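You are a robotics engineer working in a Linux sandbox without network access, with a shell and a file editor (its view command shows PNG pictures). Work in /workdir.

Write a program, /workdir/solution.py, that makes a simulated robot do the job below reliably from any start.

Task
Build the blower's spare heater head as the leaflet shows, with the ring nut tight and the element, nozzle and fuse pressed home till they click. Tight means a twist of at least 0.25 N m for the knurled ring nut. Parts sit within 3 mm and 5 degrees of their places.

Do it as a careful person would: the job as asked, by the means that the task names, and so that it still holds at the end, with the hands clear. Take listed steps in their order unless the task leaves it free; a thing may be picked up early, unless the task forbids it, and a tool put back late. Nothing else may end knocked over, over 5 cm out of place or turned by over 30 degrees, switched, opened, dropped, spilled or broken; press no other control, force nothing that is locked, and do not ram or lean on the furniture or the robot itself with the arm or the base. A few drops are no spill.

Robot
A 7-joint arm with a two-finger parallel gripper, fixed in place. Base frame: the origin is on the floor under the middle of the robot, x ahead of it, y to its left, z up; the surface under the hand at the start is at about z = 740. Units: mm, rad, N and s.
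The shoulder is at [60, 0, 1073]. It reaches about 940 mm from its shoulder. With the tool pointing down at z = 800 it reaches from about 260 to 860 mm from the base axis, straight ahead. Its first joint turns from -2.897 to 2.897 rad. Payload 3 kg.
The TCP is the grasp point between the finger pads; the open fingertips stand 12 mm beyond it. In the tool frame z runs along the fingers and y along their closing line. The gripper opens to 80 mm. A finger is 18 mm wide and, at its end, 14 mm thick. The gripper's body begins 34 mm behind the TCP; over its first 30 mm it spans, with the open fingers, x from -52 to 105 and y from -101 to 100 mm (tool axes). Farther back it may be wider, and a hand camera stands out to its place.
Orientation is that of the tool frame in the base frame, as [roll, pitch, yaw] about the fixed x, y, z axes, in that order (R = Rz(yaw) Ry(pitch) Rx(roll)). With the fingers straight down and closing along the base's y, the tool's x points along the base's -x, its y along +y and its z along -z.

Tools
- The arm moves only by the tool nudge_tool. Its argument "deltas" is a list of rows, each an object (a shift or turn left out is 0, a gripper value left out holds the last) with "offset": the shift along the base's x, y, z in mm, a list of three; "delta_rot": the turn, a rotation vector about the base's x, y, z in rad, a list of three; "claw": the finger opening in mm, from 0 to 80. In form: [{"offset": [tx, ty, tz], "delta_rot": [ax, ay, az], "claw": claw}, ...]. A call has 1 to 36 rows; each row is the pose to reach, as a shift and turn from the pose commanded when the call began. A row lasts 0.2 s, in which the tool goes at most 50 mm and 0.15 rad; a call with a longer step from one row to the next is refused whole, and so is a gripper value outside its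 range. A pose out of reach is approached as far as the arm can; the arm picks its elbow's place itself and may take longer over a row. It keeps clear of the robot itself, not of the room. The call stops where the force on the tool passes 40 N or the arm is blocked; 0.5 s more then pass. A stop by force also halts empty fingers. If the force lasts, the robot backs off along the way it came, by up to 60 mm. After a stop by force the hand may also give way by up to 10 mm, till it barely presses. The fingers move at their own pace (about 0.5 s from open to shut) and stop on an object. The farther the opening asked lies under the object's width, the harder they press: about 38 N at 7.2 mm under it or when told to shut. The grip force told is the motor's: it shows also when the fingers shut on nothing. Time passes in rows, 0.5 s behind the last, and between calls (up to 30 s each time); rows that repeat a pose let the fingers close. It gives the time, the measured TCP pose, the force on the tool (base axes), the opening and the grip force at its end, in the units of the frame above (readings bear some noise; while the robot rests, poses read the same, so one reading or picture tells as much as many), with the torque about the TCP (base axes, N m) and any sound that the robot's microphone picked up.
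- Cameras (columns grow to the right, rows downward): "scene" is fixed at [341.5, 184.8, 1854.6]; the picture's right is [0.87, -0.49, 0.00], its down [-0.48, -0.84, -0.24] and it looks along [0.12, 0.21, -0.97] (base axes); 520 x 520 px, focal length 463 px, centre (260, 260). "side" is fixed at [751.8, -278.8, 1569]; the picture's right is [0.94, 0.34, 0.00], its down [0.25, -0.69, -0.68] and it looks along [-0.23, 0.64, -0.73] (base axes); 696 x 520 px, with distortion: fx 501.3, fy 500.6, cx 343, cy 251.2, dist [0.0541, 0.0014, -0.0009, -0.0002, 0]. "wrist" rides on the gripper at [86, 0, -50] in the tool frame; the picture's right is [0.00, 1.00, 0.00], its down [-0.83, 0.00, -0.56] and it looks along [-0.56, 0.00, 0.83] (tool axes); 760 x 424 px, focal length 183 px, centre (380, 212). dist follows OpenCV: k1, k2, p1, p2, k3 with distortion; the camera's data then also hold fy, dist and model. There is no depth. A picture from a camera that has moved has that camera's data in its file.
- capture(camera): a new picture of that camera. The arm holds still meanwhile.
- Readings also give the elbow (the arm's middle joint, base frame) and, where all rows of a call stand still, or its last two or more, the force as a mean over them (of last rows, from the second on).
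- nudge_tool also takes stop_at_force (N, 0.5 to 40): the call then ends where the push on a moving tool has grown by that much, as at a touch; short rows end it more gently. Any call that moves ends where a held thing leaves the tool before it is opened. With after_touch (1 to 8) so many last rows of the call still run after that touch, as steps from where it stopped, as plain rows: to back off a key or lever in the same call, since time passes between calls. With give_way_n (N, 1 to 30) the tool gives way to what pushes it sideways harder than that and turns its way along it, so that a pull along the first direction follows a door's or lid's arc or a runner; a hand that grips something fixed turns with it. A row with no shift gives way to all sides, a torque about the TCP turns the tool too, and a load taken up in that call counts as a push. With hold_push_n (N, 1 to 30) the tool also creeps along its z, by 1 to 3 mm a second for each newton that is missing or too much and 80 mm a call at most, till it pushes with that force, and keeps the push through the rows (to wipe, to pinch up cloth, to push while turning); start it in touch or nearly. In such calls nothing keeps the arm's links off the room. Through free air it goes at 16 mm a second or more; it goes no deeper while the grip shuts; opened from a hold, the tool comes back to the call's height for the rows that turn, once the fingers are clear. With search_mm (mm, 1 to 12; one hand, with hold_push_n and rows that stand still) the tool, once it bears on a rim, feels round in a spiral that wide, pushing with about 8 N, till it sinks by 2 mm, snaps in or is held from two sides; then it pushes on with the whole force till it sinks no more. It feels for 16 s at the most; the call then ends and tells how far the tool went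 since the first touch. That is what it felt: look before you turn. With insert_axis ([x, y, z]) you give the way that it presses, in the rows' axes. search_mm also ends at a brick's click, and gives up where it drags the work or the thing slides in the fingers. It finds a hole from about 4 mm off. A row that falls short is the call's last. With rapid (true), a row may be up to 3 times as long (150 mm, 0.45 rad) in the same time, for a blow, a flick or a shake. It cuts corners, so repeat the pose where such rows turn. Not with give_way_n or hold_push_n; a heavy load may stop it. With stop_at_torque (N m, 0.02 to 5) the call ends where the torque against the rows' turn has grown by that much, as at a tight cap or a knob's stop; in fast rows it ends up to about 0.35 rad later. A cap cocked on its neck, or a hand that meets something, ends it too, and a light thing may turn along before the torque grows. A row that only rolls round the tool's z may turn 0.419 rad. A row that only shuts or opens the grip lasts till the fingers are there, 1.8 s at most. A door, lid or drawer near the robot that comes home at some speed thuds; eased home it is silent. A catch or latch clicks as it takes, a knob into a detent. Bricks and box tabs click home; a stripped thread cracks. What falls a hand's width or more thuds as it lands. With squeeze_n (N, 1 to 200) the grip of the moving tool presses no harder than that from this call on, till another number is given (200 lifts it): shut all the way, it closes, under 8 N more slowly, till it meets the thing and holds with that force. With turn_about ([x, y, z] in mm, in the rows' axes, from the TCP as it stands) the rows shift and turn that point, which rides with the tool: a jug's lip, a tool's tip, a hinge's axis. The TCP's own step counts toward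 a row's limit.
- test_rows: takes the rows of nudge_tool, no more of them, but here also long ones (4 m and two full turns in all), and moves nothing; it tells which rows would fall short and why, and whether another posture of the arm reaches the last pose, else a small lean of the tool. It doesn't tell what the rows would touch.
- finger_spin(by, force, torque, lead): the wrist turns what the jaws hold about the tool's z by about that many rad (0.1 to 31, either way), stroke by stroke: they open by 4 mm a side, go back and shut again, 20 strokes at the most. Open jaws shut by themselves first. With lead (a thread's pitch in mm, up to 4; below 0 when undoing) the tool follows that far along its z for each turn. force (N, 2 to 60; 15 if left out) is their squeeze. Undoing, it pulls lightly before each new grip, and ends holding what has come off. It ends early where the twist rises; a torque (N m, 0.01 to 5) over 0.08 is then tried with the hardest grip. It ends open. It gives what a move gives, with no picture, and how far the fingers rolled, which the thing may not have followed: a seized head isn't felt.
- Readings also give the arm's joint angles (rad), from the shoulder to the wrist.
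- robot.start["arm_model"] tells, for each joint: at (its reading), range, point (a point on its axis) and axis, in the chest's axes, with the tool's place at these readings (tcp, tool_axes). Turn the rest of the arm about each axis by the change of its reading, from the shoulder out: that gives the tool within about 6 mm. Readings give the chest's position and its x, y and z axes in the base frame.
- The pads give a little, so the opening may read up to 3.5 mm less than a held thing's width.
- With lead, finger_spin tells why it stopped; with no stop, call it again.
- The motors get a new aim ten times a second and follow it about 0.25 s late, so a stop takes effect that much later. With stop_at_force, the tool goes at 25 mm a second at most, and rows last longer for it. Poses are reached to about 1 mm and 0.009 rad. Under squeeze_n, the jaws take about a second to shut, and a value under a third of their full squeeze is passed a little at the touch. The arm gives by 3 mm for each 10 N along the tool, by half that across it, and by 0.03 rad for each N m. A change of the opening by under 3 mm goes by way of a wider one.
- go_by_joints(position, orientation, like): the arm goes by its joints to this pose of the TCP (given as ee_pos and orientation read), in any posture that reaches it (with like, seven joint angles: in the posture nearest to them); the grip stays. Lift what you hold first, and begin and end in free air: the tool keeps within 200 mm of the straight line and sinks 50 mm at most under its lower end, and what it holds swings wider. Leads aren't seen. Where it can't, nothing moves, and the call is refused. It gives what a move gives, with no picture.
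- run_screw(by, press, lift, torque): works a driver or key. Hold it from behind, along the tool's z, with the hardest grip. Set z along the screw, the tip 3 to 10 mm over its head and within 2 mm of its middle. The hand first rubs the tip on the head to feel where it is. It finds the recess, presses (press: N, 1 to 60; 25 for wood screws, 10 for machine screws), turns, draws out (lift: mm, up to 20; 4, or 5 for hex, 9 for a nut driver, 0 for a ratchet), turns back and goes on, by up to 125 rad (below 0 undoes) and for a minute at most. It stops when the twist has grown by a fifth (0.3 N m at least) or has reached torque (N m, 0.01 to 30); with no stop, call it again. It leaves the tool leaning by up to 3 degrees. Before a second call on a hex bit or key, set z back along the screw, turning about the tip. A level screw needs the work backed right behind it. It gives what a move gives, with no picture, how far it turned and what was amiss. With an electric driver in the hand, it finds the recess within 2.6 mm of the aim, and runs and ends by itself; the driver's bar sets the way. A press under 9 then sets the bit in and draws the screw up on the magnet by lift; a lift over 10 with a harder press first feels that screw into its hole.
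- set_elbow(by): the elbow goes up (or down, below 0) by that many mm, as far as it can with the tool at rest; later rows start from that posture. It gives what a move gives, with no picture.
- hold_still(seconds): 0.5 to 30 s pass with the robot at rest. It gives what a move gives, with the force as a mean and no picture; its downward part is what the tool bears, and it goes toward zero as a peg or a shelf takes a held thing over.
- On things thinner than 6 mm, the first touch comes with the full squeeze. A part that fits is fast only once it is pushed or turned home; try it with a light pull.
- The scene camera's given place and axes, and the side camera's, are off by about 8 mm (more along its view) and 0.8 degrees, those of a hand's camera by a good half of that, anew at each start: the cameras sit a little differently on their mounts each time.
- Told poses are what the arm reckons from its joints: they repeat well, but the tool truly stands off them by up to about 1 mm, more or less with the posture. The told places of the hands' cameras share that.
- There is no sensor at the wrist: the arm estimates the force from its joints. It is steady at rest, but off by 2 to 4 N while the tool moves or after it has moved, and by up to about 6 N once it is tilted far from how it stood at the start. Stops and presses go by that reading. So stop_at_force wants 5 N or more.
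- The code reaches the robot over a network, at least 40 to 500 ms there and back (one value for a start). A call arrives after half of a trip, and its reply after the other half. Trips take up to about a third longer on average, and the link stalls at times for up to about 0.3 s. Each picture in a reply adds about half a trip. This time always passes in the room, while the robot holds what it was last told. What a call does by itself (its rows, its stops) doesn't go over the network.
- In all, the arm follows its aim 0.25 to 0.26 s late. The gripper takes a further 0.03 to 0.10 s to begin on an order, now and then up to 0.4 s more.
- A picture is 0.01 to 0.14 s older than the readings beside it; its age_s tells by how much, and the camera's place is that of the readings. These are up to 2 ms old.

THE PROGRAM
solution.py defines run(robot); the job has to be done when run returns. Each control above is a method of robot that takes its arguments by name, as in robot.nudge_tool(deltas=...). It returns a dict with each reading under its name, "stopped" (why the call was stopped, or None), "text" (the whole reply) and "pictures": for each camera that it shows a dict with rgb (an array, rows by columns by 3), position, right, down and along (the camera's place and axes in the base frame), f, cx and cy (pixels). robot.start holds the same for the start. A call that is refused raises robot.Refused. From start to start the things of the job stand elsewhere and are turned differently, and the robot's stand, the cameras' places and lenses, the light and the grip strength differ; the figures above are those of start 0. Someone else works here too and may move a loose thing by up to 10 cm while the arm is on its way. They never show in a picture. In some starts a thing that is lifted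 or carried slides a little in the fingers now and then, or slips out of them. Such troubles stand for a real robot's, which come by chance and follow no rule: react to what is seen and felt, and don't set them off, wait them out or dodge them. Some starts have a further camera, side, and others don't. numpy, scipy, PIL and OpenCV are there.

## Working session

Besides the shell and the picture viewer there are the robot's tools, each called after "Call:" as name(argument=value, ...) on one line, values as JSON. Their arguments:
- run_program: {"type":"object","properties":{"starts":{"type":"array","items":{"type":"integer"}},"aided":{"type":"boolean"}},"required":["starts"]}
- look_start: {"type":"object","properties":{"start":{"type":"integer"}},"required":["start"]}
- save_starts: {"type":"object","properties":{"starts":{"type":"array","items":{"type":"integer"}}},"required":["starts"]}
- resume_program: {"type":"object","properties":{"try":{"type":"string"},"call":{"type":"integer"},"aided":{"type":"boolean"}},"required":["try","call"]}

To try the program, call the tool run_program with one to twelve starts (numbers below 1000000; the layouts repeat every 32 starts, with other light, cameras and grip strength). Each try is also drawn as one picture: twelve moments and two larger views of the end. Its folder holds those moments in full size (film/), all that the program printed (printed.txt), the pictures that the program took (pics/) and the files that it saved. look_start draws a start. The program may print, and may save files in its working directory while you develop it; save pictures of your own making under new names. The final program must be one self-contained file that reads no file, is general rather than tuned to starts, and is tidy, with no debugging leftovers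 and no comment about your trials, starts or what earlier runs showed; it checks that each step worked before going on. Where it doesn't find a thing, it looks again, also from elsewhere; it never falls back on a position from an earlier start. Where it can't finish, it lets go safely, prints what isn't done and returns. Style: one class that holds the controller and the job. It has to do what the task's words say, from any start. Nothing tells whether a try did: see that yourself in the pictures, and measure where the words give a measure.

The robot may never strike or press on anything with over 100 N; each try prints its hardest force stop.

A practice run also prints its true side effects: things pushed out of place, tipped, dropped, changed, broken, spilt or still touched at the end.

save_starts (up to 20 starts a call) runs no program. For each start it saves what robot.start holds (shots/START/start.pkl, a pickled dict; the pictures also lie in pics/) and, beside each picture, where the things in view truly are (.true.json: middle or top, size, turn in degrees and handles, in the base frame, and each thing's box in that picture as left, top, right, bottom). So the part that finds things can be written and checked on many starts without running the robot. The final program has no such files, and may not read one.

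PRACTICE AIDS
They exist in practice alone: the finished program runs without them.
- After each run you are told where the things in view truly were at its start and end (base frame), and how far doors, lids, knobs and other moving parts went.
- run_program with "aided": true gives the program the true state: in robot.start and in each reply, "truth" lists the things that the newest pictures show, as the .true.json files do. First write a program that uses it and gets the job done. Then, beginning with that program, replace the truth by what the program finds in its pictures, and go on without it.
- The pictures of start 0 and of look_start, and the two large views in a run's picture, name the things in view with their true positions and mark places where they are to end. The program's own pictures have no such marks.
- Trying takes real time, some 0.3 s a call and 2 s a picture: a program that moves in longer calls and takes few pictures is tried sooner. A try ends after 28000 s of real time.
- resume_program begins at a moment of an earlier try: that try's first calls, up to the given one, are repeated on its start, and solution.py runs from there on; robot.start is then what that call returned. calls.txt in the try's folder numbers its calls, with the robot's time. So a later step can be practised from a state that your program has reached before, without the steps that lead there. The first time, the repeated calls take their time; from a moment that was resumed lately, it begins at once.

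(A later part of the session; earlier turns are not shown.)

```bash
cd /workdir && cat src/b2_arm.py src/c_table.py src/d_find.py
```

```text
# ---------------------------------------------------------------- the hand and the arm

def hand_solids(opening):
    """The gripper with its fingers, cable box and camera, in the tool frame."""
    solids = [block([0, 0, -47], [20.5, 101, 13]), block([0, 0, -84], [28, 101, 24]),
              block([-40, 0, -59], [12, 20, 21]),
              block([92.3, 0, -58.8], [11.5, 13, 11.5], [0, -0.597, 0]),
              block([55, 0, -77.5], [26, 7, 7], [0, -0.443, 0])]
    for s in (-1, 1):
        solids += [block([0, s * (opening / 2 + 7), 1], [9, 7, 11]),
                   block([0, s * (opening / 2 + 15), -22], [10.5, 12, 12])]
    return solids


def hand_points(opening):
    points = []
    for solid in hand_solids(opening):
        cells = grid(*(np.linspace(-1, 1, 2 + int(h // 7)) for h in solid.half))
        points.append(cells[np.abs(cells).max(1) == 1] * solid.half @ solid.R.T + solid.p)
    return np.vstack(points)


def make_arm(start):
    """Joint axes and enclosing spheres (link, centre, radius) at the starting posture."""
    model = start["arm_model"]
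    chest = np.array(start["chest position"], float)
    point, axis = np.array(model["point"]) + chest, unit(np.array(model["axis"], float))
    tcp = np.array(model["tcp"]) + chest
    R = Rotation.from_matrix(np.array(model["tool_axes"]).T).as_matrix()
    wrist, forearm, pitch = point[5], axis[4], axis[5]
    spheres = [(3, point[3], 85), (5, wrist, 56)]
    spheres += [(4, wrist - back * forearm + side * pitch, radius) for back, side, radius in
                ((320, 0, 66), (255, 0, 62), (200, 30, 62), (135, 65, 50), (70, 80, 52), (0, 45, 58), (0, 85, 60))]
    spheres += [(6, tcp - back * R[:, 2], 52) for back in (140, 175, 210, 250)]
    links, centres, radii = map(np.array, zip(*spheres))
    return Record(at=np.array(model["at"]), range=np.array(model["range"]), point=point, axis=axis, tcp=tcp, R=R,
                  links=links, centres=centres, radii=radii.astype(float), shoulder=point[0],
                  cross=np.cross(np.eye(3), axis[:, None, :]))


def link_motions(arm, q):
    """How each link has turned and shifted from the starting posture, for many postures."""
    R, t, turns, shifts = np.eye(3), np.zeros(3), [], []
    for k, angle in enumerate((q - arm.at).T[..., None, None]):
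        step = np.eye(3) + np.sin(angle) * arm.cross[k] + (1 - np.cos(angle)) * (arm.cross[k] @ arm.cross[k])
        t = t + (R @ (arm.point[k] - step @ arm.point[k])[..., None])[..., 0]
        R = R @ step
        turns.append(R)
        shifts.append(t)
    return np.stack(turns, 1), np.stack(shifts, 1)


def tool_poses(arm, q):
    R, t = link_motions(arm, q)
    return R[:, 6] @ arm.tcp + t[:, 6], R[:, 6] @ arm.R


def arm_spheres(arm, q):
    R, t = link_motions(arm, q)
    return np.einsum("nsij,sj->nsi", R[:, arm.links], arm.centres) + t[:, arm.links]


def solve_arm(arm, q, p, R, rounds=5):
    """Postures near q that reach the tool poses with the elbow up, and by how much they miss."""
    low, high = arm.range.T
    weight = np.array([1, 1, 0.25, 1, 1, 1, 1])
    for k in range(rounds + 1):
        turns, shifts = link_motions(arm, q)
        tcp = turns[:, 6] @ arm.tcp + shifts[:, 6]
        error = np.hstack([(p - tcp) / 400, rot_vector(R @ (turns[:, 6] @ arm.R).swapaxes(1, 2))])
        if k == rounds:
            return q, 400 * np.linalg.norm(error, axis=1)
        axes = np.einsum("nkij,kj->nki", turns, arm.axis)
        points = np.einsum("nkij,kj->nki", turns, arm.point) + shifts
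        J = np.concatenate([np.cross(axes, tcp[:, None] - points) / 400, axes], 2).swapaxes(1, 2)
        settle = np.zeros_like(q)
        settle[:, 2] = -0.25 * q[:, 2] * (k < rounds - 2)
        wanted = error - (J @ settle[..., None])[..., 0]
        JW = J * weight
        step = settle + (JW.swapaxes(1, 2) @ np.linalg.solve(
            JW @ J.swapaxes(1, 2) + 1e-3 * np.eye(6), wanted[..., None]))[..., 0]
        q = np.clip(q + step / np.maximum(np.abs(step).max(1, keepdims=True) / 0.5, 1), low, high)


def joint_room(arm, q):
    """The least distance of any joint from its limits; a nearly straight elbow counts as a limit."""
    low, high = arm.range.T.copy()
    low[3] = 0.55
    return np.minimum(q - low, high - q).min(-1)


def settle_arm(arm, q, p, R, rounds):
    q, miss = solve_arm(arm, q, p, R, rounds)
    return q, np.where((miss < 1) & (np.abs(q[:, 2]) < 0.3), joint_room(arm, q), -1)


def to_polar(arm, p, R):
    """Tool poses as bearing, radius, height, lean (a level rotation vector) and twist."""
    d = p - arm.shoulder
    bearing = np.arctan2(d[..., 1], d[..., 0])
    axis = np.cross(-UP, R[..., 2])
    lean = unit(axis) * np.arctan2(np.linalg.norm(axis, axis=-1), -R[..., 2, 2])[..., None]
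    upright = rot(-lean) @ R @ TOOL_DOWN
    middle = -arm.range[6].mean()
    twist = wrap(np.arctan2(upright[..., 1, 0], upright[..., 0, 0]) - bearing - middle) + middle
    lean = (rot_z(-bearing) @ lean[..., None])[..., 0]
    return np.stack([bearing, np.hypot(d[..., 0], d[..., 1]), p[..., 2], lean[..., 0], lean[..., 1], twist], -1)


def from_polar(arm, c):
    flat = c.reshape(-1, 6)
    p = at_height(arm.shoulder, 0) + flat[:, 1:2] * heading(flat[:, 0]) + flat[:, 2:3] * UP
    R = rot_z(flat[:, 0]) @ rot(flat[:, 3:] * [1, 1, 0]) @ rot_z(flat[:, 5]) @ TOOL_DOWN
    return p.reshape(c.shape[:-1] + (3,)), R.reshape(c.shape[:-1] + (3, 3))


def postures(arm, p, R):
    """Postures for tool poses and their room to the joint limits (-1 where the pose is out of reach).

    They are those that the arm comes to from an easy upright one, unless a flipped wrist does much better.
    """
    goal = to_polar(arm, p, R)
    easy = goal * [1, 0, 0, 0, 0, 1] + [0, 480, 1000, 0, 0, 0]
    q = np.tile([0.0, 0.0, 0.0, 2.2, 0.0, 0.94, 0.0], (len(p), 1))
    q[:, 0], q[:, 6] = goal[:, 0], -goal[:, 5]
    for t in (0, 0.25, 0.5, 0.75):
        q, _ = solve_arm(arm, q, *from_polar(arm, easy + t * (goal - easy)), rounds=2)
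    q, slack = settle_arm(arm, q, p, R, 8)
    for side in (-1, 1):
        poor = np.flatnonzero((slack < 0.2) & (R[:, 2, 2] > -0.85))
        if len(poor):
            seed = np.tile([0.0, 0.7, 0.0, 1.8, 2.1 * side, 0.9, 0.4 * side], (len(poor), 1))
            seed[:, 0] = goal[poor, 0]
            other, room = settle_arm(arm, seed, p[poor], R[poor], 14)
            better = room > slack[poor] + 0.1
            q[poor[better]], slack[poor[better]] = other[better], room[better]
    return q, slack


# ---------------------------------------------------------------- the table and the hand camera

def hand_mask(view, mount, opening, load=None):
    """1 where the hand camera sees past the gripper and the points of its load."""
    camera = Record(o=mount.p, A=mount.R, K=view.K)
    free = np.ones(view.log.shape[:2], np.uint8)
    clouds = [grid(*[(-1, 1)] * 3) * (solid.half + 0.5) + solid.p for solid in hand_solids(opening)[5:]]
    for cloud in clouds + ([] if load is None else [load]):
        pixels = np.clip(project(camera, cloud), -3000, 3000)
        cv2.fillConvexPoly(free, cv2.convexHull(pixels.astype(np.int32)), 0)
    free[int(project(camera, np.array([22.0, 0, -33]))[1]):] = 0
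    return cv2.erode(free, np.ones((7, 7)), borderValue=0).astype(np.float32)


def plan_tones(view, points):
    pixels = project(view, points)
    return tones(sample(view.log, pixels)), sample(view.free, pixels) > 0.99


def table_tone(view, points):
    """The commonest greyish colour that the view shows at those points."""
    t, seen = plan_tones(view, points)
    t = t[seen & (np.abs(t[..., 1:]) < 0.2).all(-1)]
    if len(t) < 20:
        return np.median(tones(view.log[::8, ::8]).reshape(-1, 3), 0)
    near = (np.abs(t - t[::1 + len(t) // 200, None]) < [0.15, 0.03, 0.03]).all(2)
    return np.median(t[near[near.sum(1).argmax()]], 0)


def like_table(t):
    return np.clip(1.5 * (1.1 - np.linalg.norm(t / [0.35, 0.07, 0.07], axis=-1)), -1, 1)


def like_board(t):
    return np.clip((np.minimum(-t[..., 1], -t[..., 2]) - 0.07) / 0.06, 0, 1)


def find_table(views, centre, yaws, slack, cell):
    """The frame of the rectangle that best holds the table's colour; x points away from the robot."""
    size, band = (TABLE_HALF // cell).astype(int) * 2 + 1, int(60 // cell) * 2
    found = []
    for yaw in yaws:
        points = plan_points(centre, yaw, TABLE_HALF + slack + 70, cell)
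        votes = np.zeros(points.shape[:2], np.float32)
        for view in views:
            t, seen = plan_tones(view, points)
            votes += np.maximum(like_table(t - view.tone), 2 * like_board(t - view.tone) - 1) * seen
        inner, middle, outer = (cv2.boxFilter(votes, -1, (size + k * band)[::-1].tolist(), normalize=False,
                                              borderType=cv2.BORDER_CONSTANT) for k in (-1, 0, 1))
        score = 3 * middle - outer - 0.9 * inner
        found.append((score.max(), points.reshape(-1, 3)[score.argmax()], yaw))
    _, centre, yaw = max(found, key=lambda f: f[0])
    return pose(centre, rot_z(yaw if centre @ heading(yaw) > 0 else yaw + np.pi))


def mount_camera(views, mount):
    for view in views:
        camera = compose(view.tool, mount)
        view.o, view.A = camera.p, camera.R


def table_marks(view, points, cell):
    """The fine pattern of the bare table on a level grid, and where the view shows it well."""
    t, seen = plan_tones(view, points)
    d = points - view.o
    plain = like_table(cv2.GaussianBlur(t, (0, 0), 3 / cell) - view.tone) > 0
    good = seen & plain & (np.hypot(d[..., 0], d[..., 1]) < -1.15 * d[..., 2])
    pattern = cv2.GaussianBlur(t[..., 0], (0, 0), 1.2) - cv2.GaussianBlur(t[..., 0], (0, 0), 5)
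    return pattern, cv2.erode((good & (pattern < 0.06)).astype(np.uint8), np.ones((25, 25)), borderValue=0)


def peak_offset(before, peak, after):
    return 0.5 * (before - after) / np.minimum(before - 2 * peak + after, -1e-9)


def match_marks(a, b, reach, half=10):
    """Grid places (row, column) of the same marks in two patterns."""
    both, edge = a[1] & b[1], half + reach + 1
    both[:edge] = both[-edge:] = both[:, :edge] = both[:, -edge:] = 0
    corners = cv2.goodFeaturesToTrack(a[0], 80, 0.01, 12, mask=both, blockSize=7)
    pairs = []
    for x, y in [] if corners is None else corners[:, 0].astype(int):
        fit = cv2.matchTemplate(b[0][y - edge + 1:y + edge, x - edge + 1:x + edge],
                                a[0][y - half:y + half + 1, x - half:x + half + 1], cv2.TM_CCOEFF_NORMED)
        j, i = np.unravel_index(fit.argmax(), fit.shape)
        if fit[j, i] > 0.72 and 0 < min(i, j) and max(i, j) < 2 * reach:
            pairs.append([[y, x], [y + j - reach + peak_offset(*fit[j - 1:j + 2, i]),
                                   x + i - reach + peak_offset(*fit[j, i - 1:i + 2])]])
    return np.array(pairs).reshape(-1, 2, 2)


def align_by_marks(views, mount, points, slack, give):
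    """The hand camera's pose on the tool that makes the table's marks agree between the views."""
    def shifted(x):
        return compose(pose(x[:3], rot(x[3:] / 100)), mount)

    def misfit(x):
        mount_camera(views, shifted(x))
        gaps = [(onto_level(a, pa, TABLE_Z) - onto_level(b, pb, TABLE_Z))[:, :2].ravel() for a, pa, b, pb in pairs]
        return np.concatenate(gaps + [x / np.repeat([give, 3], 3)])

    steps = np.array([points[1, 0], points[0, 1]]) - points[0, 0]
    cell, x, pairs = np.linalg.norm(steps[0]), np.zeros(6), []
    mount_camera(views, mount)
    marks = [table_marks(view, points, cell) for view in views]
    for i, j in itertools.combinations(range(len(views)), 2):
        places = points[0, 0] + match_marks(marks[i], marks[j], int(slack / cell)) @ steps
        pairs.append((views[i], project(views[i], places[:, 0]), views[j], project(views[j], places[:, 1])))
    for scale in (2.0, 0.4):
        x = least_squares(misfit, x, loss="cauchy", f_scale=scale).x
    return shifted(x)


def align_by_fingers(views, mount):
    """The hand camera's place on the tool that puts the wide open fingers where the views show them."""
    lines = np.array([[(8.78, 40.5, 9.61), (8.78, 47, 9.61)], [(8.78, 49.38, -4), (8.78, 49.38, 7.5)],
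                      [(8.78, 54.36, -4), (8.78, 54.36, 7.5)], [(9.28, 57.08, -8.71), (10.28, 63.58, -19.71)],
                      [(6.5, 48.19, -5.65), (-6.5, 48.19, -5.65)], [(-8.82, 42, -5.42), (-8.82, 46.5, -5.42)],
                      [(10.48, 65.19, -24), (10.48, 65.19, -30)]])
    fingers = Record(edges=np.vstack([segment(a * [1, side, 1], b * [1, side, 1], 7) for a, b in lines for side in (-1, 1)]),
                     walls=[], inner=[], core=np.zeros((1, 3)))
    views = [Record(o=mount.p, A=mount.R, K=view.K, soft=view.soft, free=np.ones_like(view.free)) for view in views]
    fit = fit_outline(fingers, pose(np.zeros(3)), views, [1.5, 1.5, 1.5, 1e-4, 1e-4, 1e-4])
    return compose(inverse(fit.frame), mount) if fit.support > 0.5 else mount


def calibrate(views, mount, points):
    for slack, give in ((22, 20.0), (5, 0.01)):
        mount = align_by_fingers(views, align_by_marks(views, mount, points, slack, give))
    mount_camera(views, mount)
    return mount


# ---------------------------------------------------------------- finding things by their colours

def colour_map(view, colour):
    """How much each pixel looks like the named colour, measured against the table's."""
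    if colour not in view.maps:
        view.maps[colour] = colour_votes(tones(view.log) - view.tone, colour).astype(np.float32)
    return view.maps[colour]


def colour_votes(t, colour):
    light, red, blue = np.moveaxis(t, -1, 0)
    if colour == "light":
        return np.clip(light, -1, 0.6)
    measure = {"green": like_board(t),
               "pale": np.minimum(light / 0.3 + 0.1, 3 - np.abs(red - blue - 0.1) / 0.09),
               "tan": np.minimum((red - blue - 0.15) / 0.2, red / 0.05 + 1),
               "amber": np.minimum((red - blue - 0.4) / 0.3, (0.62 - red) / 0.2),
               "copper": np.minimum((red - blue - 0.4) / 0.3, (red - 0.24) / 0.14),
               "blue": (blue - red - 0.2) / 0.35}[colour]
    return np.clip(measure, 0, 1)


def make_layers(views, points):
    """A function that gives the views' mean vote for a colour at some height over a level grid."""
    steps = np.array([points[0, 1], points[1, 0]]) - points[0, 0]

    def warp(view, image, z):
        H = view.K @ view.A.T @ np.array([*steps, points[0, 0] + z * UP - view.o]).T
        return cv2.warpPerspective(image, H, points.shape[1::-1], flags=cv2.INTER_LINEAR | cv2.WARP_INVERSE_MAP)

    @functools.lru_cache(maxsize=None)
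    def weights(z):
        found = []
        for view in views:
            d = (points + z * UP - view.o).astype(np.float32)
            steep = d[..., 2] ** 2 / (d * d).sum(2) * (d @ view.A[:, 2] > 0)
            found.append(warp(view, view.free, z) * np.maximum(steep - 0.2, 0))
        return np.array(found) / (sum(found) + 0.12)

    @functools.lru_cache(maxsize=None)
    def layer(colour, z):
        return sum(w * warp(view, colour_map(view, colour), z) for w, view in zip(weights(z), views))

    return layer


def propose(thing, layer, points, floors, solids, count):
    """The likeliest places of a thing on the grid, as (score, pose), leaving out those within solids."""
    steps = np.array([points[1, 0], points[0, 1]]) - points[0, 0]
    rows, columns = points.shape[:2]
    found = []
    for (R, lift, probes), floor in itertools.product(thing.postures, floors):
        middle = R @ thing.core.mean(0) * [1, 1, 0]
        score = np.zeros((rows, columns), np.float32)
        for colour, weight, places in probes:
            for place in places @ R.T - middle:
                i, j = np.rint(steps @ place / (steps[0] @ steps[0])).astype(int)
                if abs(i) < rows and abs(j) < columns:
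                    votes = layer(colour, 4 * round((place[2] + lift + floor) / 4))
                    score[max(-i, 0):rows - i, max(-j, 0):columns - j] += (
                        weight / len(places) * votes[max(i, 0):rows + i, max(j, 0):columns + j])
        peaks = np.flatnonzero((score == cv2.dilate(score, np.ones((7, 7)))) & (score > 0.15))
        peaks = peaks[np.argsort(-score.flat[peaks])[:60]]
        feet = points.reshape(-1, 3)[peaks] - middle + (lift + floor) * UP
        free = clearance(solids, feet[:, None] + thing.core @ R.T) > 2
        found += [(float(s), pose(p, R)) for s, p in zip(score.flat[peaks][free][:count], feet[free])]
    chosen = []
    for score, frame in sorted(found, key=lambda f: -f[0]):
        if len(chosen) < count and all(gap(frame, other) > 30 for _, other in chosen):
            chosen.append((score, frame))
    return chosen


# ---------------------------------------------------------------- fitting outlines

def outline(thing, frame, view, solids):
    """Points and tangents of the thing's edges and silhouette that the view should show."""
    eye = (view.o - frame.p) @ frame.R
    edges = [thing.edges]
    for a, b in thing.walls:
        count = int((b[1] - a[1]) / 4)
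        cosine = (a[0] + (a[0] - b[0]) / (b[1] - a[1]) * (a[1] - eye[2])) / max(np.hypot(*eye[:2]), 1e-6)
        for side in (-1, 1) if count > 1 and abs(cosine) < 0.95 else ():
            out = heading(np.arctan2(eye[1], eye[0]) + side * np.arccos(cosine))
            edges.append(segment(a[0] * out + a[1] * UP, b[0] * out + b[1] * UP, count + 2)[1:-1])
    edges = np.vstack(edges)
    edges = edges[~hidden(thing.inner, eye, edges[:, :3], -0.5)]
    points, tangents = edges[:, :3] @ frame.R.T + frame.p, edges[:, 3:] @ frame.R.T
    shown = (sample(view.free, project(view, points)) > 0.99) & ~hidden(solids, view.o, points, -0.6)
    return points[shown], tangents[shown]


def edge_profiles(view, pixels, normals, offsets):
    """How crisp an edge (0 to 1) crosses each normal at those offsets, which are half a pixel apart."""
    wider = np.r_[offsets[0] - 0.5, offsets, offsets[-1] + 0.5]
    line = pixels[:, None] + wider[:, None] * normals[:, None]
    along = normals[:, None, ::-1] * [1, -1]
    colours = sum(sample(view.soft, line + k * along) for k in (-1, 0, 1)) / 3
    step = tones(colours[:, 2:] - colours[:, :-2]) / (colours.mean((1, 2))[:, None, None] + 15)
    strength = np.linalg.norm(step * [1, 0.6, 0.6], axis=2)
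    return strength / (strength + 0.07)


def fit_outline(thing, frame, views, spread, solids=(), pivot=None):
    """The pose near `frame` that puts the thing's outline on edges, and how well the pictures bear it out.

    `spread` holds the likely shifts and turns, along and about the axes of `pivot`.
    """
    pivot = pivot or pose(frame.p + frame.R @ thing.core.mean(0))
    moves = np.kron(np.eye(2), pivot.R) * spread
    x, dice = np.zeros(6), np.random.default_rng(0)

    def moved(x):
        shift, turn = np.split(moves @ x, 2)
        return pose(pivot.p + shift + rot(turn) @ (frame.p - pivot.p), rot(turn) @ frame.R)

    def measure(x, scale):
        """Per outline point: pixels gained for each unit of x, the edge profile and the tolerance."""
        rows, now = [], moved(x)
        for view in views:
            points, tangents = outline(thing, now, view, solids)
            pixels = project(view, points)
            normals = unit(project(view, points + tangents) - pixels)[:, ::-1] * [1, -1]
            pull = np.stack([((project(view, points + 0.1 * d) - pixels) * normals).sum(1) / 0.1 for d in np.eye(3)], 1)
            J = np.hstack([pull, np.cross(points - pivot.p - moves[:3] @ x, pull)]) @ moves
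            rows.append((view, pixels, normals, J, np.hypot(0.45, 0.35 * np.linalg.norm(pull, axis=1))))
        J, tolerance = np.vstack([row[3] for row in rows]), np.concatenate([row[4] for row in rows])
        if len(J) < 12:
            return None
        reach = np.ceil(np.clip(2.2 * scale * np.percentile(np.linalg.norm(J, axis=1), 80), 4, 40))
        offsets = np.arange(-reach, reach + 0.1, 0.5)
        crisp = np.vstack([edge_profiles(*row[:3], offsets) for row in rows])
        return J, offsets, crisp, tolerance, [len(row[1]) for row in rows]

    for scale in (1.0, 0.4, 0, 0, 0, 0, 0):
        seen = measure(x, scale)
        if seen is None:
            return Record(frame=frame, support=0.0, least=0.0, count=0)
        J, offsets, crisp, tolerance, counts = seen
        if scale:
            step = np.zeros(6)
            for width in scale * np.array([1, 0.5, 0.25, 0.12]):
                blur = max(1.0, 0.6 * width * np.median(np.linalg.norm(J, axis=1)))
                ridges = ndimage.gaussian_filter1d(crisp, blur) - 0.7 * ndimage.gaussian_filter1d(crisp, 3 * blur + 3)
                trials = step + width * np.vstack([np.zeros(6), dice.normal(size=(500, 6))])
                index = np.clip(np.rint(2 * (trials @ J.T - offsets[0])), 0, len(offsets) - 1).astype(int)
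                gain = ridges[np.arange(len(J)), index].mean(1) - 0.0015 * ((x + trials) ** 2).sum(1)
                step = trials[gain.argmax()]
        else:
            before, peak, after = crisp[:, :-2], crisp[:, 1:-1], crisp[:, 2:]
            place = offsets[1:-1] + 0.5 * np.clip(peak_offset(before, peak, after), -0.5, 0.5)
            worth = peak * (peak >= before) * (peak > after) * np.exp(-(place / tolerance[:, None]) ** 2 / 4.5)
            best = np.arange(len(J)), worth.argmax(1)
            weight = (worth[best] * peak[best] / tolerance ** 2)[:, None]
            step = np.linalg.solve(J.T @ (weight * J) + 4 * np.eye(6), (weight * J).T @ place[best] - 4 * x)
        x = x + step
    by_view = [part.mean() for part in np.split(worth[best], np.cumsum(counts)) if len(part) >= 0.5 * max(counts)]
    return Record(frame=moved(x), support=worth[best].mean(), least=min(by_view), count=len(J))
```

```bash
cd /workdir && cat src/f_control.py src/g_look.py src/h_job.py
```

```text
# ---------------------------------------------------------------- the controller and the job

class Trouble(Exception):
    """A step can't be finished."""


class HeaterHead:
    """Moves the arm, keeps track of the things on the table and builds the heater head."""

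    def __init__(self, robot):
        self.robot = robot
        self.arm = make_arm(robot.start)
        self.sounds = []
        self.note(robot.start)
        self.aim, self.doubt = self.tool, 0.3       # the commanded pose, and its variance
        self.opening = self.width
        first = make_view(robot.start["pictures"]["wrist"])
        self.mount = compose(inverse(self.tool), pose(first.o, first.A))
        self.table = None
        self.things = {}                            # name: pose of its foot
        self.last_seen = {}                         # name: where a thing was before it went missing
        self.fitted = []
        self.held = self.grip = None                # the part in the hand and its pose in the tool frame

    # ---- readings and plain moves

    def note(self, reply):
        self.tool = pose(reply["ee_pos"], Rotation.from_euler("xyz", reply["orientation"]).as_matrix())
        self.joints = np.array(reply["joint angles"], float)
        self.force = np.array(reply["wrist_force"], float)
        self.torque = np.array(reply["ft_torque"], float)
        self.width = reply["width"]
        for line in reply["text"].splitlines():
            if line.startswith("heard"):
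                self.sounds += [word for word in line.replace(",", " ").split() if word in ("snap", "pop", "crack")]
        return reply

    def send(self, poses, opening=None, free=True, **options):
        """Goes through tool poses; False if the arm was stopped. `free`: nothing bears on the tool."""
        for first in range(0, len(poses), 36):
            part = poses[first:first + 36]
            rows = [{"offset": (goal.p - self.aim.p).tolist(),
                     "delta_rot": rot_vector(goal.R @ self.aim.R.T).tolist()} for goal in part]
            if opening is not None:
                self.opening = opening
                rows = [dict(row, claw=float(opening)) for row in rows]
            reply = self.note(self.robot.nudge_tool(deltas=rows, **options))
            if reply["stopped"] or "out of reach" in reply["text"]:
                self.resume_from([self.aim] + part, "row's line" in reply["text"])
                return False
            self.aim = part[-1]
        if free:
            gain = self.doubt / (self.doubt + 0.25)
            self.doubt = self.doubt * (1 - gain) + 0.004
            self.aim = between(self.aim, self.tool, gain)
        return True

    def resume_from(self, path, on_path):
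        """Works out where a stopped call has left the commanded pose."""
        self.aim = self.tool
        if on_path:
            self.aim = min((between(a, b, t) for a, b in zip(path, path[1:]) for t in np.linspace(0, 1, 11)),
                           key=lambda place: gap(place, self.tool))
        self.doubt += 0.2 if on_path else 1.0

    def line(self, goal, step=30.0, **options):
        """A straight move at `step` mm a row."""
        count = int(np.ceil(max(np.linalg.norm(goal.p - self.aim.p) / step,
                                np.linalg.norm(rot_vector(goal.R @ self.aim.R.T)) / 0.1, 1)))
        return self.send([between(self.aim, goal, k / count) for k in range(1, count + 1)] + [goal], **options)

    def shift(self, by, step=30.0, **options):
        return self.line(pose(self.aim.p + by, self.aim.R), step, **options)

    def set_fingers(self, opening, **options):
        self.send([self.aim], opening, free=False, **options)

    def rest(self, seconds=0.5):
        self.note(self.robot.hold_still(seconds=seconds))

    # ---- keeping clear

    def solids(self, skip=()):
        return [solid for name, frame in self.things.items() if name not in skip
                for solid in placed(frame, SHAPES[name].solids)]

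    def obstacles(self, skip=()):
        """The table, the walls and shelf round it, the robot's base and the things that are known."""
        deep, wide = TABLE_HALF
        room = [block([0, 0, -50], [deep, wide, 50]), block([deep + 485, 0, 0], [500, 3000, 3000]),
                block([0, wide + 485, 0], [3000, 500, 3000]), block([300, -wide - 560, 0], [600, 500, 3000])]
        if "leaflet" not in self.things:
            room.append(block([0, 0, 0], [deep, wide, 265]))
        return placed(self.table, room) + [column(self.arm.shoulder, 130, 600, 1183)] + self.solids(skip)

    def room(self, p, R, q, solids, opening=None, load=None):
        """Clearance of the hand, its load and the arm from the solids, for many poses."""
        points = hand_points(self.width if opening is None else opening)
        if load is not None:
            points = np.vstack([points, load])
        return np.minimum(clearance(solids, p[:, None] + points @ R.swapaxes(1, 2)),
                          clearance(solids, arm_spheres(self.arm, q), self.arm.radii))

    def load(self):
        return None if self.held is None else SHAPES[self.held].skin @ self.grip.R.T + self.grip.p

    def follow(self, p, R, first):
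        """The postures that the arm would take along a path, or None if it can't follow it."""
        q, track = first[None], []
        for k in range(len(p)):
            q, miss = solve_arm(self.arm, q, p[k:k + 1], R[k:k + 1], rounds=3)
            if miss[0] > 3:
                return None
            track.append(q[0])
        return np.array(track)

    def routes(self, goal):
        """Ways to the goal as rows of poses: up, round the robot and down; the shortest first."""
        ends = np.array([to_polar(self.arm, end.p, end.R) for end in (self.aim, goal)])
        found = {}
        for height, radius, lean in itertools.product(
                (0, 860, 920, 980, 1040, 1100, 1150), (1000, 700, 580, 450), (1, 0)):
            raised = ends.copy()
            raised[:, 2] = np.maximum(ends[:, 2], height)
            drawn = raised * [1, 1, 1, lean, lean, 1]
            drawn[:, 1] = np.clip(ends[:, 1], 330, radius)
            for corners in ([raised[0], drawn[0], drawn[1], raised[1]], [drawn[0], drawn[1]]):
                corners = np.array([ends[0], *corners, ends[1]])
                legs = np.diff(corners, axis=0)
                far = np.maximum(corners[1:, 1], corners[:-1, 1])
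                counts = np.ceil(np.maximum(
                    np.linalg.norm([legs[:, 0] * far, legs[:, 1], legs[:, 2]], axis=0) / 36,
                    (np.abs(legs[:, 0] + legs[:, 5]) + np.linalg.norm(legs[:, 3:5], axis=1)
                     + np.abs(legs[:, 0]) * np.linalg.norm(ends[:, 3:5], axis=1).max()) / 0.135) - 1e-6)
                rows = [a + leg * min(k / n, 1) for a, leg, n in zip(corners, legs, counts.astype(int)) if n
                        for k in range(1, n + 2)]
                rows = np.array(rows or [ends[1]])
                found[rows.round(2).tobytes()] = rows
        return [from_polar(self.arm, rows) for rows in sorted(found.values(), key=len)]

    def plan_route(self, goal, opening=None):
        """The shortest route that keeps well clear, else the clearest; None if all of them touch."""
        solids, best, best_lack = self.obstacles(), None, 20.0
        opening = max(self.width, opening or 0)
        for p, R in self.routes(goal):
            p, R = np.vstack([self.aim.p, p]), np.concatenate([self.aim.R[None], R])
            q = self.follow(p, R, self.joints)
            if q is None:
                continue
            room = self.room(p, R, q, solids, opening, self.load())
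            run = np.r_[0, np.cumsum(np.linalg.norm(np.diff(p, axis=0), axis=1))]
            wanted = np.minimum(26, np.minimum(room[0] + 0.1 * run, room[-1] + 0.1 * (run[-1] - run)) - 1)
            lack = (wanted - room).max() + 10 * max(0.0, min(0.08, *joint_room(self.arm, q[[0, -1]]))
                                                    - joint_room(self.arm, q).min())
            if lack < best_lack and room.min() > min(5, room[0] - 1, room[-1] - 1):
                best, best_lack = [pose(*row) for row in zip(p[1:], R[1:])], lack
                if lack <= 0:
                    break
        return best

    def travel(self, goal, opening=None):
        """Goes to a pose through free air; False if there is no way or the arm was stopped."""
        route = self.plan_route(goal, opening)
        if route is None and self.change_posture(goal):
            route = self.plan_route(goal, opening)
        return route is not None and self.send(route, opening) and gap(self.tool, goal) < 6

    def change_posture(self, goal):
        """Rises and swings the joints into the posture from which rows can reach the goal."""
        q, slack = postures(self.arm, goal.p[None], goal.R[None])
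        ends = np.array([to_polar(self.arm, end.p, end.R) for end in (goal, self.aim)])
        for radius, height in ((600, 1060), (520, 1130)) if slack[0] > 0 else ():
            raised = ends.copy()
            raised[:, 1], raised[:, 2] = radius, height
            there, here = (pose(*from_polar(self.arm, end)) for end in raised)
            wanted, route = self.follow(*from_polar(self.arm, np.linspace(ends[0], raised[0], 12)), q[0]), self.plan_route(here)
            if wanted is None or route is None or not self.send(route):
                continue
            swept = np.linspace(self.joints, wanted[-1], 30)
            if self.room(*tool_poses(self.arm, swept), swept, self.obstacles(), load=self.load()).min() < 30:
                continue
            try:
                reply = self.robot.go_by_joints(position=there.p.tolist(), like=wanted[-1].tolist(),
                                                orientation=Rotation.from_matrix(there.R).as_euler("xyz").tolist())
            except self.robot.Refused:
                continue
            self.note(reply)
            self.resume_from([there, there], not reply["stopped"])
            return not reply["stopped"]
        return False

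    # ---- looking

    def glance(self):
        """A picture from the hand camera, with the arm at rest."""
        self.rest()
        view = make_view(self.robot.capture(camera="wrist")["pictures"]["wrist"])
        view.tool, view.free = self.tool, hand_mask(view, self.mount, self.width, self.load())
        mount_camera([view], self.mount)
        view.tone = table_tone(view, self.table_points(20.0))
        return view

    def table_points(self, cell):
        return plan_points(self.table.p, yaw_of(self.table), TABLE_HALF - 10, cell)

    def look_at(self, spot, height, side, slant, opening=None):
        """A picture of a spot from about that height over it, with the camera toward `side` + pi."""
        options = grid(side + np.linspace(-np.pi, np.pi, 16, endpoint=False), (-0.25, 0.0, 0.25, 0.5),
                       (0, 30, 70, 140), (0, 70, 150))
        R = np.array([tool_axes(a, lean) for a, lean, _, _ in options])
        inward = unit(at_height(self.arm.shoulder, spot[2]) - spot)
        eye = spot + (height + options[:, 2:3]) * UP - slant * height * heading(options[:, 0]) + options[:, 3:] * inward
        p = eye - R @ self.mount.p
        q, slack = postures(self.arm, p, R)
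        room = self.room(p, R, q, self.obstacles(), load=self.load())
        seen = np.einsum("ni,nij->nj", spot - eye, R @ self.mount.R)
        below = np.arctan2(seen[:, 1], seen[:, 2])
        cost = (np.abs(options[:, 0] - side) + options[:, 2] / 70 + options[:, 3] / 100
                + 2 * np.abs(below + 0.15) + 3 * np.maximum(0.3 - slack, 0))
        cost[(room < 20) | (slack < 0.08) | (np.abs(below + 0.2) > 0.4)] = np.inf
        for k in np.argsort(cost)[:4]:
            if np.isfinite(cost[k]) and self.travel(pose(p[k], R[k]), opening):
                return self.glance()
        return None

    def bearing(self, point):
        d = point - self.arm.shoulder
        return np.arctan2(d[1], d[0])

    def first_look(self):
        """Finds the table roughly in the pictures taken at the start."""
        views = [make_view(picture) for picture in self.robot.start["pictures"].values()]
        ahead = plan_points(self.arm.shoulder, 0.0, 850, 12.0)
        ahead = ahead[(np.abs(np.linalg.norm(ahead - at_height(self.arm.shoulder, TABLE_Z), axis=2) - 600) < 250)
                      & (ahead[..., 0] > 100)]
        for name, view in zip(self.robot.start["pictures"], views):
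            if name == "wrist":
                view.free = hand_mask(view, self.mount, self.width)
            view.tone = table_tone(view, ahead)
        rough = find_table(views, self.tool.p, np.radians(np.arange(-90, 90, 3)), 700, 20.0)
        self.table = find_table(views, rough.p, yaw_of(rough) + np.radians(np.arange(-3, 3.1, 0.5)), 40, 5.0)

    def survey_views(self, opening=None, shift=0.0):
        """Pictures of the whole table from above everything that stands on it."""
        across = np.array([-390, -130, 130, 390]) * -np.sign((self.tool.p - self.table.p) @ self.table.R[:, 1] + 0.1)
        views = []
        for x, y, twist in [(-200, y, 0.5) for y in across] + [(20, y, 2.5) for y in across[::-1]]:
            spot = self.table.p + self.table.R @ [x - shift, y + shift, 0]
            views.append(self.look_at(spot, 350, self.bearing(spot) + twist, 0.1, opening))
        return [view for view in views if view is not None]

    # ---- knowing where things are

    def fit(self, name, frame, views, spread, pivot=None):
        return fit_outline(SHAPES[name], frame, views, np.array(spread, float), self.solids([name]), pivot)

    def fit_freely(self, name, frame, views, slack=3.0):
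        """Fits a loose thing; one that turns out to stand straight is fitted again as such."""
        if name not in FITTINGS:
            return self.fit(name, frame, views, [slack, slack, 0.5, 1e-4, 1e-4, 0.01 * slack])
        sway = slack * np.clip(1.2 / SHAPES[name].length, 0.02, 0.07)
        found = self.fit(name, frame, views, [slack] * 3 + [sway] * 3)
        if tilt_of(found.frame) < 0.09:
            middle = SHAPES[name].length / 2
            straight = pose(found.frame.p + middle * (found.frame.R[:, 2] - UP), rot_z(yaw_of(frame)))
            found = self.fit(name, straight, views, [1, 1, 1, 0.001, 0.001, 1e-5])
        return found

    def fit_thoroughly(self, name, frame, views):
        """Fits a loose thing from several first guesses: higher, lower, and tipped every way."""
        guesses = [frame]
        if name in FITTINGS and name != "element":
            guesses += [pose(frame.p + z * UP, frame.R) for z in (-7, 7)]
            if SHAPES[name].length < 60:
                middle = frame.R[:, 2] * SHAPES[name].length / 2
                guesses += [pose(frame.p + middle - R @ middle, R @ frame.R) for R in rot(ring(0.35, 0, 6))]
        return max((self.fit_freely(name, guess, views) for guess in guesses), key=lambda found: found.support)

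    def put(self, name, frame):
        """Notes a thing's pose; what is fitted goes along with the housing."""
        if name == "housing" and name in self.things:
            motion = compose(frame, inverse(self.things[name]))
            self.things.update({part: compose(motion, self.things[part]) for part in self.fitted})
        self.things[name] = frame

    def middle(self, name):
        frame = self.things[name]
        return frame.p + frame.R @ SHAPES[name].core.mean(0)

    def scan(self, views, points, lost=()):
        """Checks the known things against the views and looks on the grid for those that are missing."""
        def nearest(frame):
            return sorted(views, key=lambda view: np.linalg.norm(view.o - frame.p))[:6]

        missing = []
        for name in SHAPES:
            if name == self.held or name in self.fitted:
                continue
            if name in lost or name not in self.things:
                missing.append(name)
            elif name != "leaflet" and np.linalg.norm(points - self.things[name].p, axis=2).min() < 40:
                found = self.fit_freely(name, self.things[name], nearest(self.things[name]), 1.5)
                if found.count > len(SHAPES[name].edges) and found.support < SEEN:
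                    missing.append(name)
        layer = make_layers(views, points)
        while missing:
            name, stack = missing[0], self.fitted * (missing[0] == "housing")
            solids = [Record(**{**vars(s), "half": s.half + 4 * (other == "leaflet")})
                      for other in self.things if other not in missing + stack
                      for s in placed(self.things[other], SHAPES[other].solids)]
            options = propose(SHAPES[name], layer, points, (0, 9) if name in FITTINGS else (0,), solids,
                              6 if name in FITTINGS else 3)
            if name == "element" and "element board" in self.things:
                stand = compose(self.things["element board"], ELEMENT_STAND)
                options = [(1.3, stand)] + [option for option in options if np.linalg.norm(option[1].p - stand.p) > 15]
            if name in self.things and name != "housing":
                self.last_seen[name] = self.things.pop(name).p
            best, merit = None, 0.15
            for score, frame in options:
                found = self.fit_freely(name, frame, nearest(frame))
                if found.support > SEEN and min(score, 1.3) * found.support > merit:
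                    best, merit = found.frame, min(score, 1.3) * found.support
            if best is not None:
                self.put(name, self.fit_thoroughly(name, best, nearest(best)).frame)
            missing.pop(0)

    def survey(self):
        """Looks over the whole table, sets the hand camera right and finds the things."""
        views = self.survey_views(80.0)
        if len(views) < 4:
            raise Trouble("the table can't be looked over")
        self.mount = calibrate(views, self.mount, self.table_points(1.5))
        for view in views:
            view.free = hand_mask(view, self.mount, self.width)
        self.table = find_table(views, self.table.p, yaw_of(self.table) + np.radians(np.arange(-2, 2.1, 0.5)), 30, 4.0)
        self.scan(views, self.table_points(3.0))
        for name in SHAPES:
            if name not in self.things and "board" not in name:
                self.search(name)

    def search(self, name):
        """Looks for a thing round its last place, then over the whole table."""
        spot = self.middle(name) if name in self.things else self.last_seen.get(name)
        for attempt in range(0 if spot is not None else 1, 3):
            if attempt == 0:
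                spot = at_height(spot, TABLE_Z)
                views = [self.look_at(spot, 290, self.bearing(spot) + twist, 0.3) for twist in (-0.9, 0.9, 2.7)]
                points = plan_points(spot, yaw_of(self.table), 210, 3.0)
            else:
                views, points = self.survey_views(shift=60.0 * (attempt - 1)), self.table_points(3.0)
            views = [view for view in views if view is not None]
            before = self.things.get(name)
            if len(views) > 1:
                self.scan(views, points, lost=[name])
            if name in self.things and self.things[name] is not before:
                return
        raise Trouble(f"the {name} can't be found")

    def inspect(self, name):
        """Measures a thing from close by and from two sides, searching for it if it isn't there."""
        for _ in range(4):
            if name in self.things:
                spot = self.middle(name)
                twists = sorted((-0.1, 2.0), key=lambda t: abs(t - to_polar(self.arm, self.aim.p, self.aim.R)[5]))
                height = 175 if name == "housing" else 105 + 0.45 * SHAPES[name].length
                views = [self.look_at(spot, height, self.bearing(spot) + twist, 0.5) for twist in twists]
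                views = [view for view in views if view is not None]
                found = views and self.fit_thoroughly(name, self.things[name], views)
                if found and found.least > SEEN:
                    self.put(name, found.frame)
                    return views
            self.search(name)
        raise Trouble(f"the {name} can't be made out")

    # ---- choosing grips

    def seat(self, name, height=None):
        """The pose of a part on the housing, at its final height unless another is given."""
        place = FITTINGS[name].seat.p
        return compose(self.things["housing"], pose(place if height is None else at_height(place, height)))

    def awkwardness(self, tools, lifts, opening, skip=(), close=()):
        """A cost for working at each tool pose and straight above it; infinite where it can't be done.

        The things named in `close` are measured well, so the hand may come nearer to them, as to the ground.
        """
        p, R = np.array([tool.p for tool in tools]), np.array([tool.R for tool in tools])
        solids = self.obstacles([*skip, *close])
        ground = [s for s in solids if s.p[2] + s.half[2] < TABLE_Z + 11 and s.R[2, 2] > 0.99]
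        rest = [s for s in solids if not any(s is g for g in ground)]
        near = [solid for name in close for solid in placed(self.things[name], SHAPES[name].solids)]
        points = p[:, None] + hand_points(opening) @ R.swapaxes(1, 2)
        room = np.minimum(20 * clearance(ground, points), 10 * clearance(near, points))
        for lift in np.linspace(0, lifts[-1], 2 + int(lifts[-1] // 20)):
            room = np.minimum(room, np.minimum(clearance(rest, points + lift * UP), 10 * clearance(near, points + lift * UP)))
        cost, slack, fit = np.full(len(p), np.inf), np.ones(len(p)), np.flatnonzero(room > 2.5)
        if len(fit):
            q = None
            for lift in lifts:
                q, play = postures(self.arm, p[fit], R[fit]) if q is None else settle_arm(
                    self.arm, q, p[fit] + lift * UP, R[fit], 7)
                slack[fit] = np.minimum(slack[fit], play)
                room[fit] = np.minimum(room[fit], clearance(solids + near, arm_spheres(self.arm, q), self.arm.radii) - 3)
            twist = to_polar(self.arm, p, R)[:, 5]
            cost = np.maximum(16 - room, 0) ** 2 / 30 + 40 * np.maximum(0.3 - slack, 0) ** 2 + 0.1 * np.abs(twist - 0.9)
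            cost[(room <= 2.5) | (slack < 0.04)] = np.inf
        return cost

    def placings(self, name, grip, turns):
        """Tool poses that put a part, so gripped, on the housing at each turn about its axis, and their costs."""
        fitting = FITTINGS[name]
        low = self.seat(name, self.release_height(name, grip))
        tools = [compose(compose(low, pose(np.zeros(3), rot_z(turn))), inverse(grip)) for turn in turns]
        rise = self.seat(name, fitting.mouth + 25).p[2] - low.p[2]
        return tools, self.awkwardness(tools, (0, rise), fitting.width + 9, close=["housing"] + self.fitted)

    def release_height(self, name, grip):
        """The height at which the hand lets go: the nut slides the last of its way down the guard."""
        if name != "nut":
            return FITTINGS[name].seat.p[2]
        heights = np.arange(NUT_REST, 197.0)
        hand = (hand_points(FITTINGS[name].width) - grip.p) @ grip.R
        room = clearance(placed(pose(76 * UP), SHAPES["guard"].solids), hand + heights[:, None, None] * UP)
        return heights[min(np.flatnonzero(room < 4).max(initial=0) + 1, len(heights) - 1)]

    def plan_grasp(self, name):
        """The tool pose at which to take the part so that it can also be fitted, or None."""
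        turns = np.arange(24) * np.pi / 12
        best, least = None, np.inf
        for rank, (lean, height, out) in enumerate(FITTINGS[name].grips):
            if 0.25 * rank >= least:
                break
            hand = pose([out, 0, height], tool_axes(0.0, lean))
            tools = [compose(self.things[name], compose(pose(np.zeros(3), rot_z(turn)), hand)) for turn in turns]
            cost = self.awkwardness(tools, (0, 60), self.approach_opening(name), skip=[name]) + 0.25 * rank
            if cost.min() < least:
                fitting = self.placings(name, inverse(hand), turns)[1]
                cost += np.minimum(fitting, np.roll(fitting, 12)) if name == "element" else fitting.min()
                if cost.min() < least:
                    best, least = tools[cost.argmin()], cost.min()
        return best

    @staticmethod
    def approach_opening(name):
        return FITTINGS[name].width + 13.0

    def plan_strokes(self):
        """The widest arc round the tower over which the hand can turn the nut, as (first side, last side)."""
        sides = np.arange(-90, 91) * np.pi / 36 + self.bearing(self.seat("nut").p) + np.pi
        sides = sides[54:127]
        tools = [self.stroke_pose(side, NUT_REST) for side in sides]
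        return sides, self.awkwardness([pose(tool.p - 6 * UP, tool.R) for tool in tools], (0, 12), 78.0, skip=["nut"],
                                       close=["housing"] + [name for name in self.fitted if name != "nut"])

    def stroke_pose(self, side, height):
        return pose(self.seat("nut", height + 14).p + 5 * heading(side), tool_axes(side, np.radians(78)))
```

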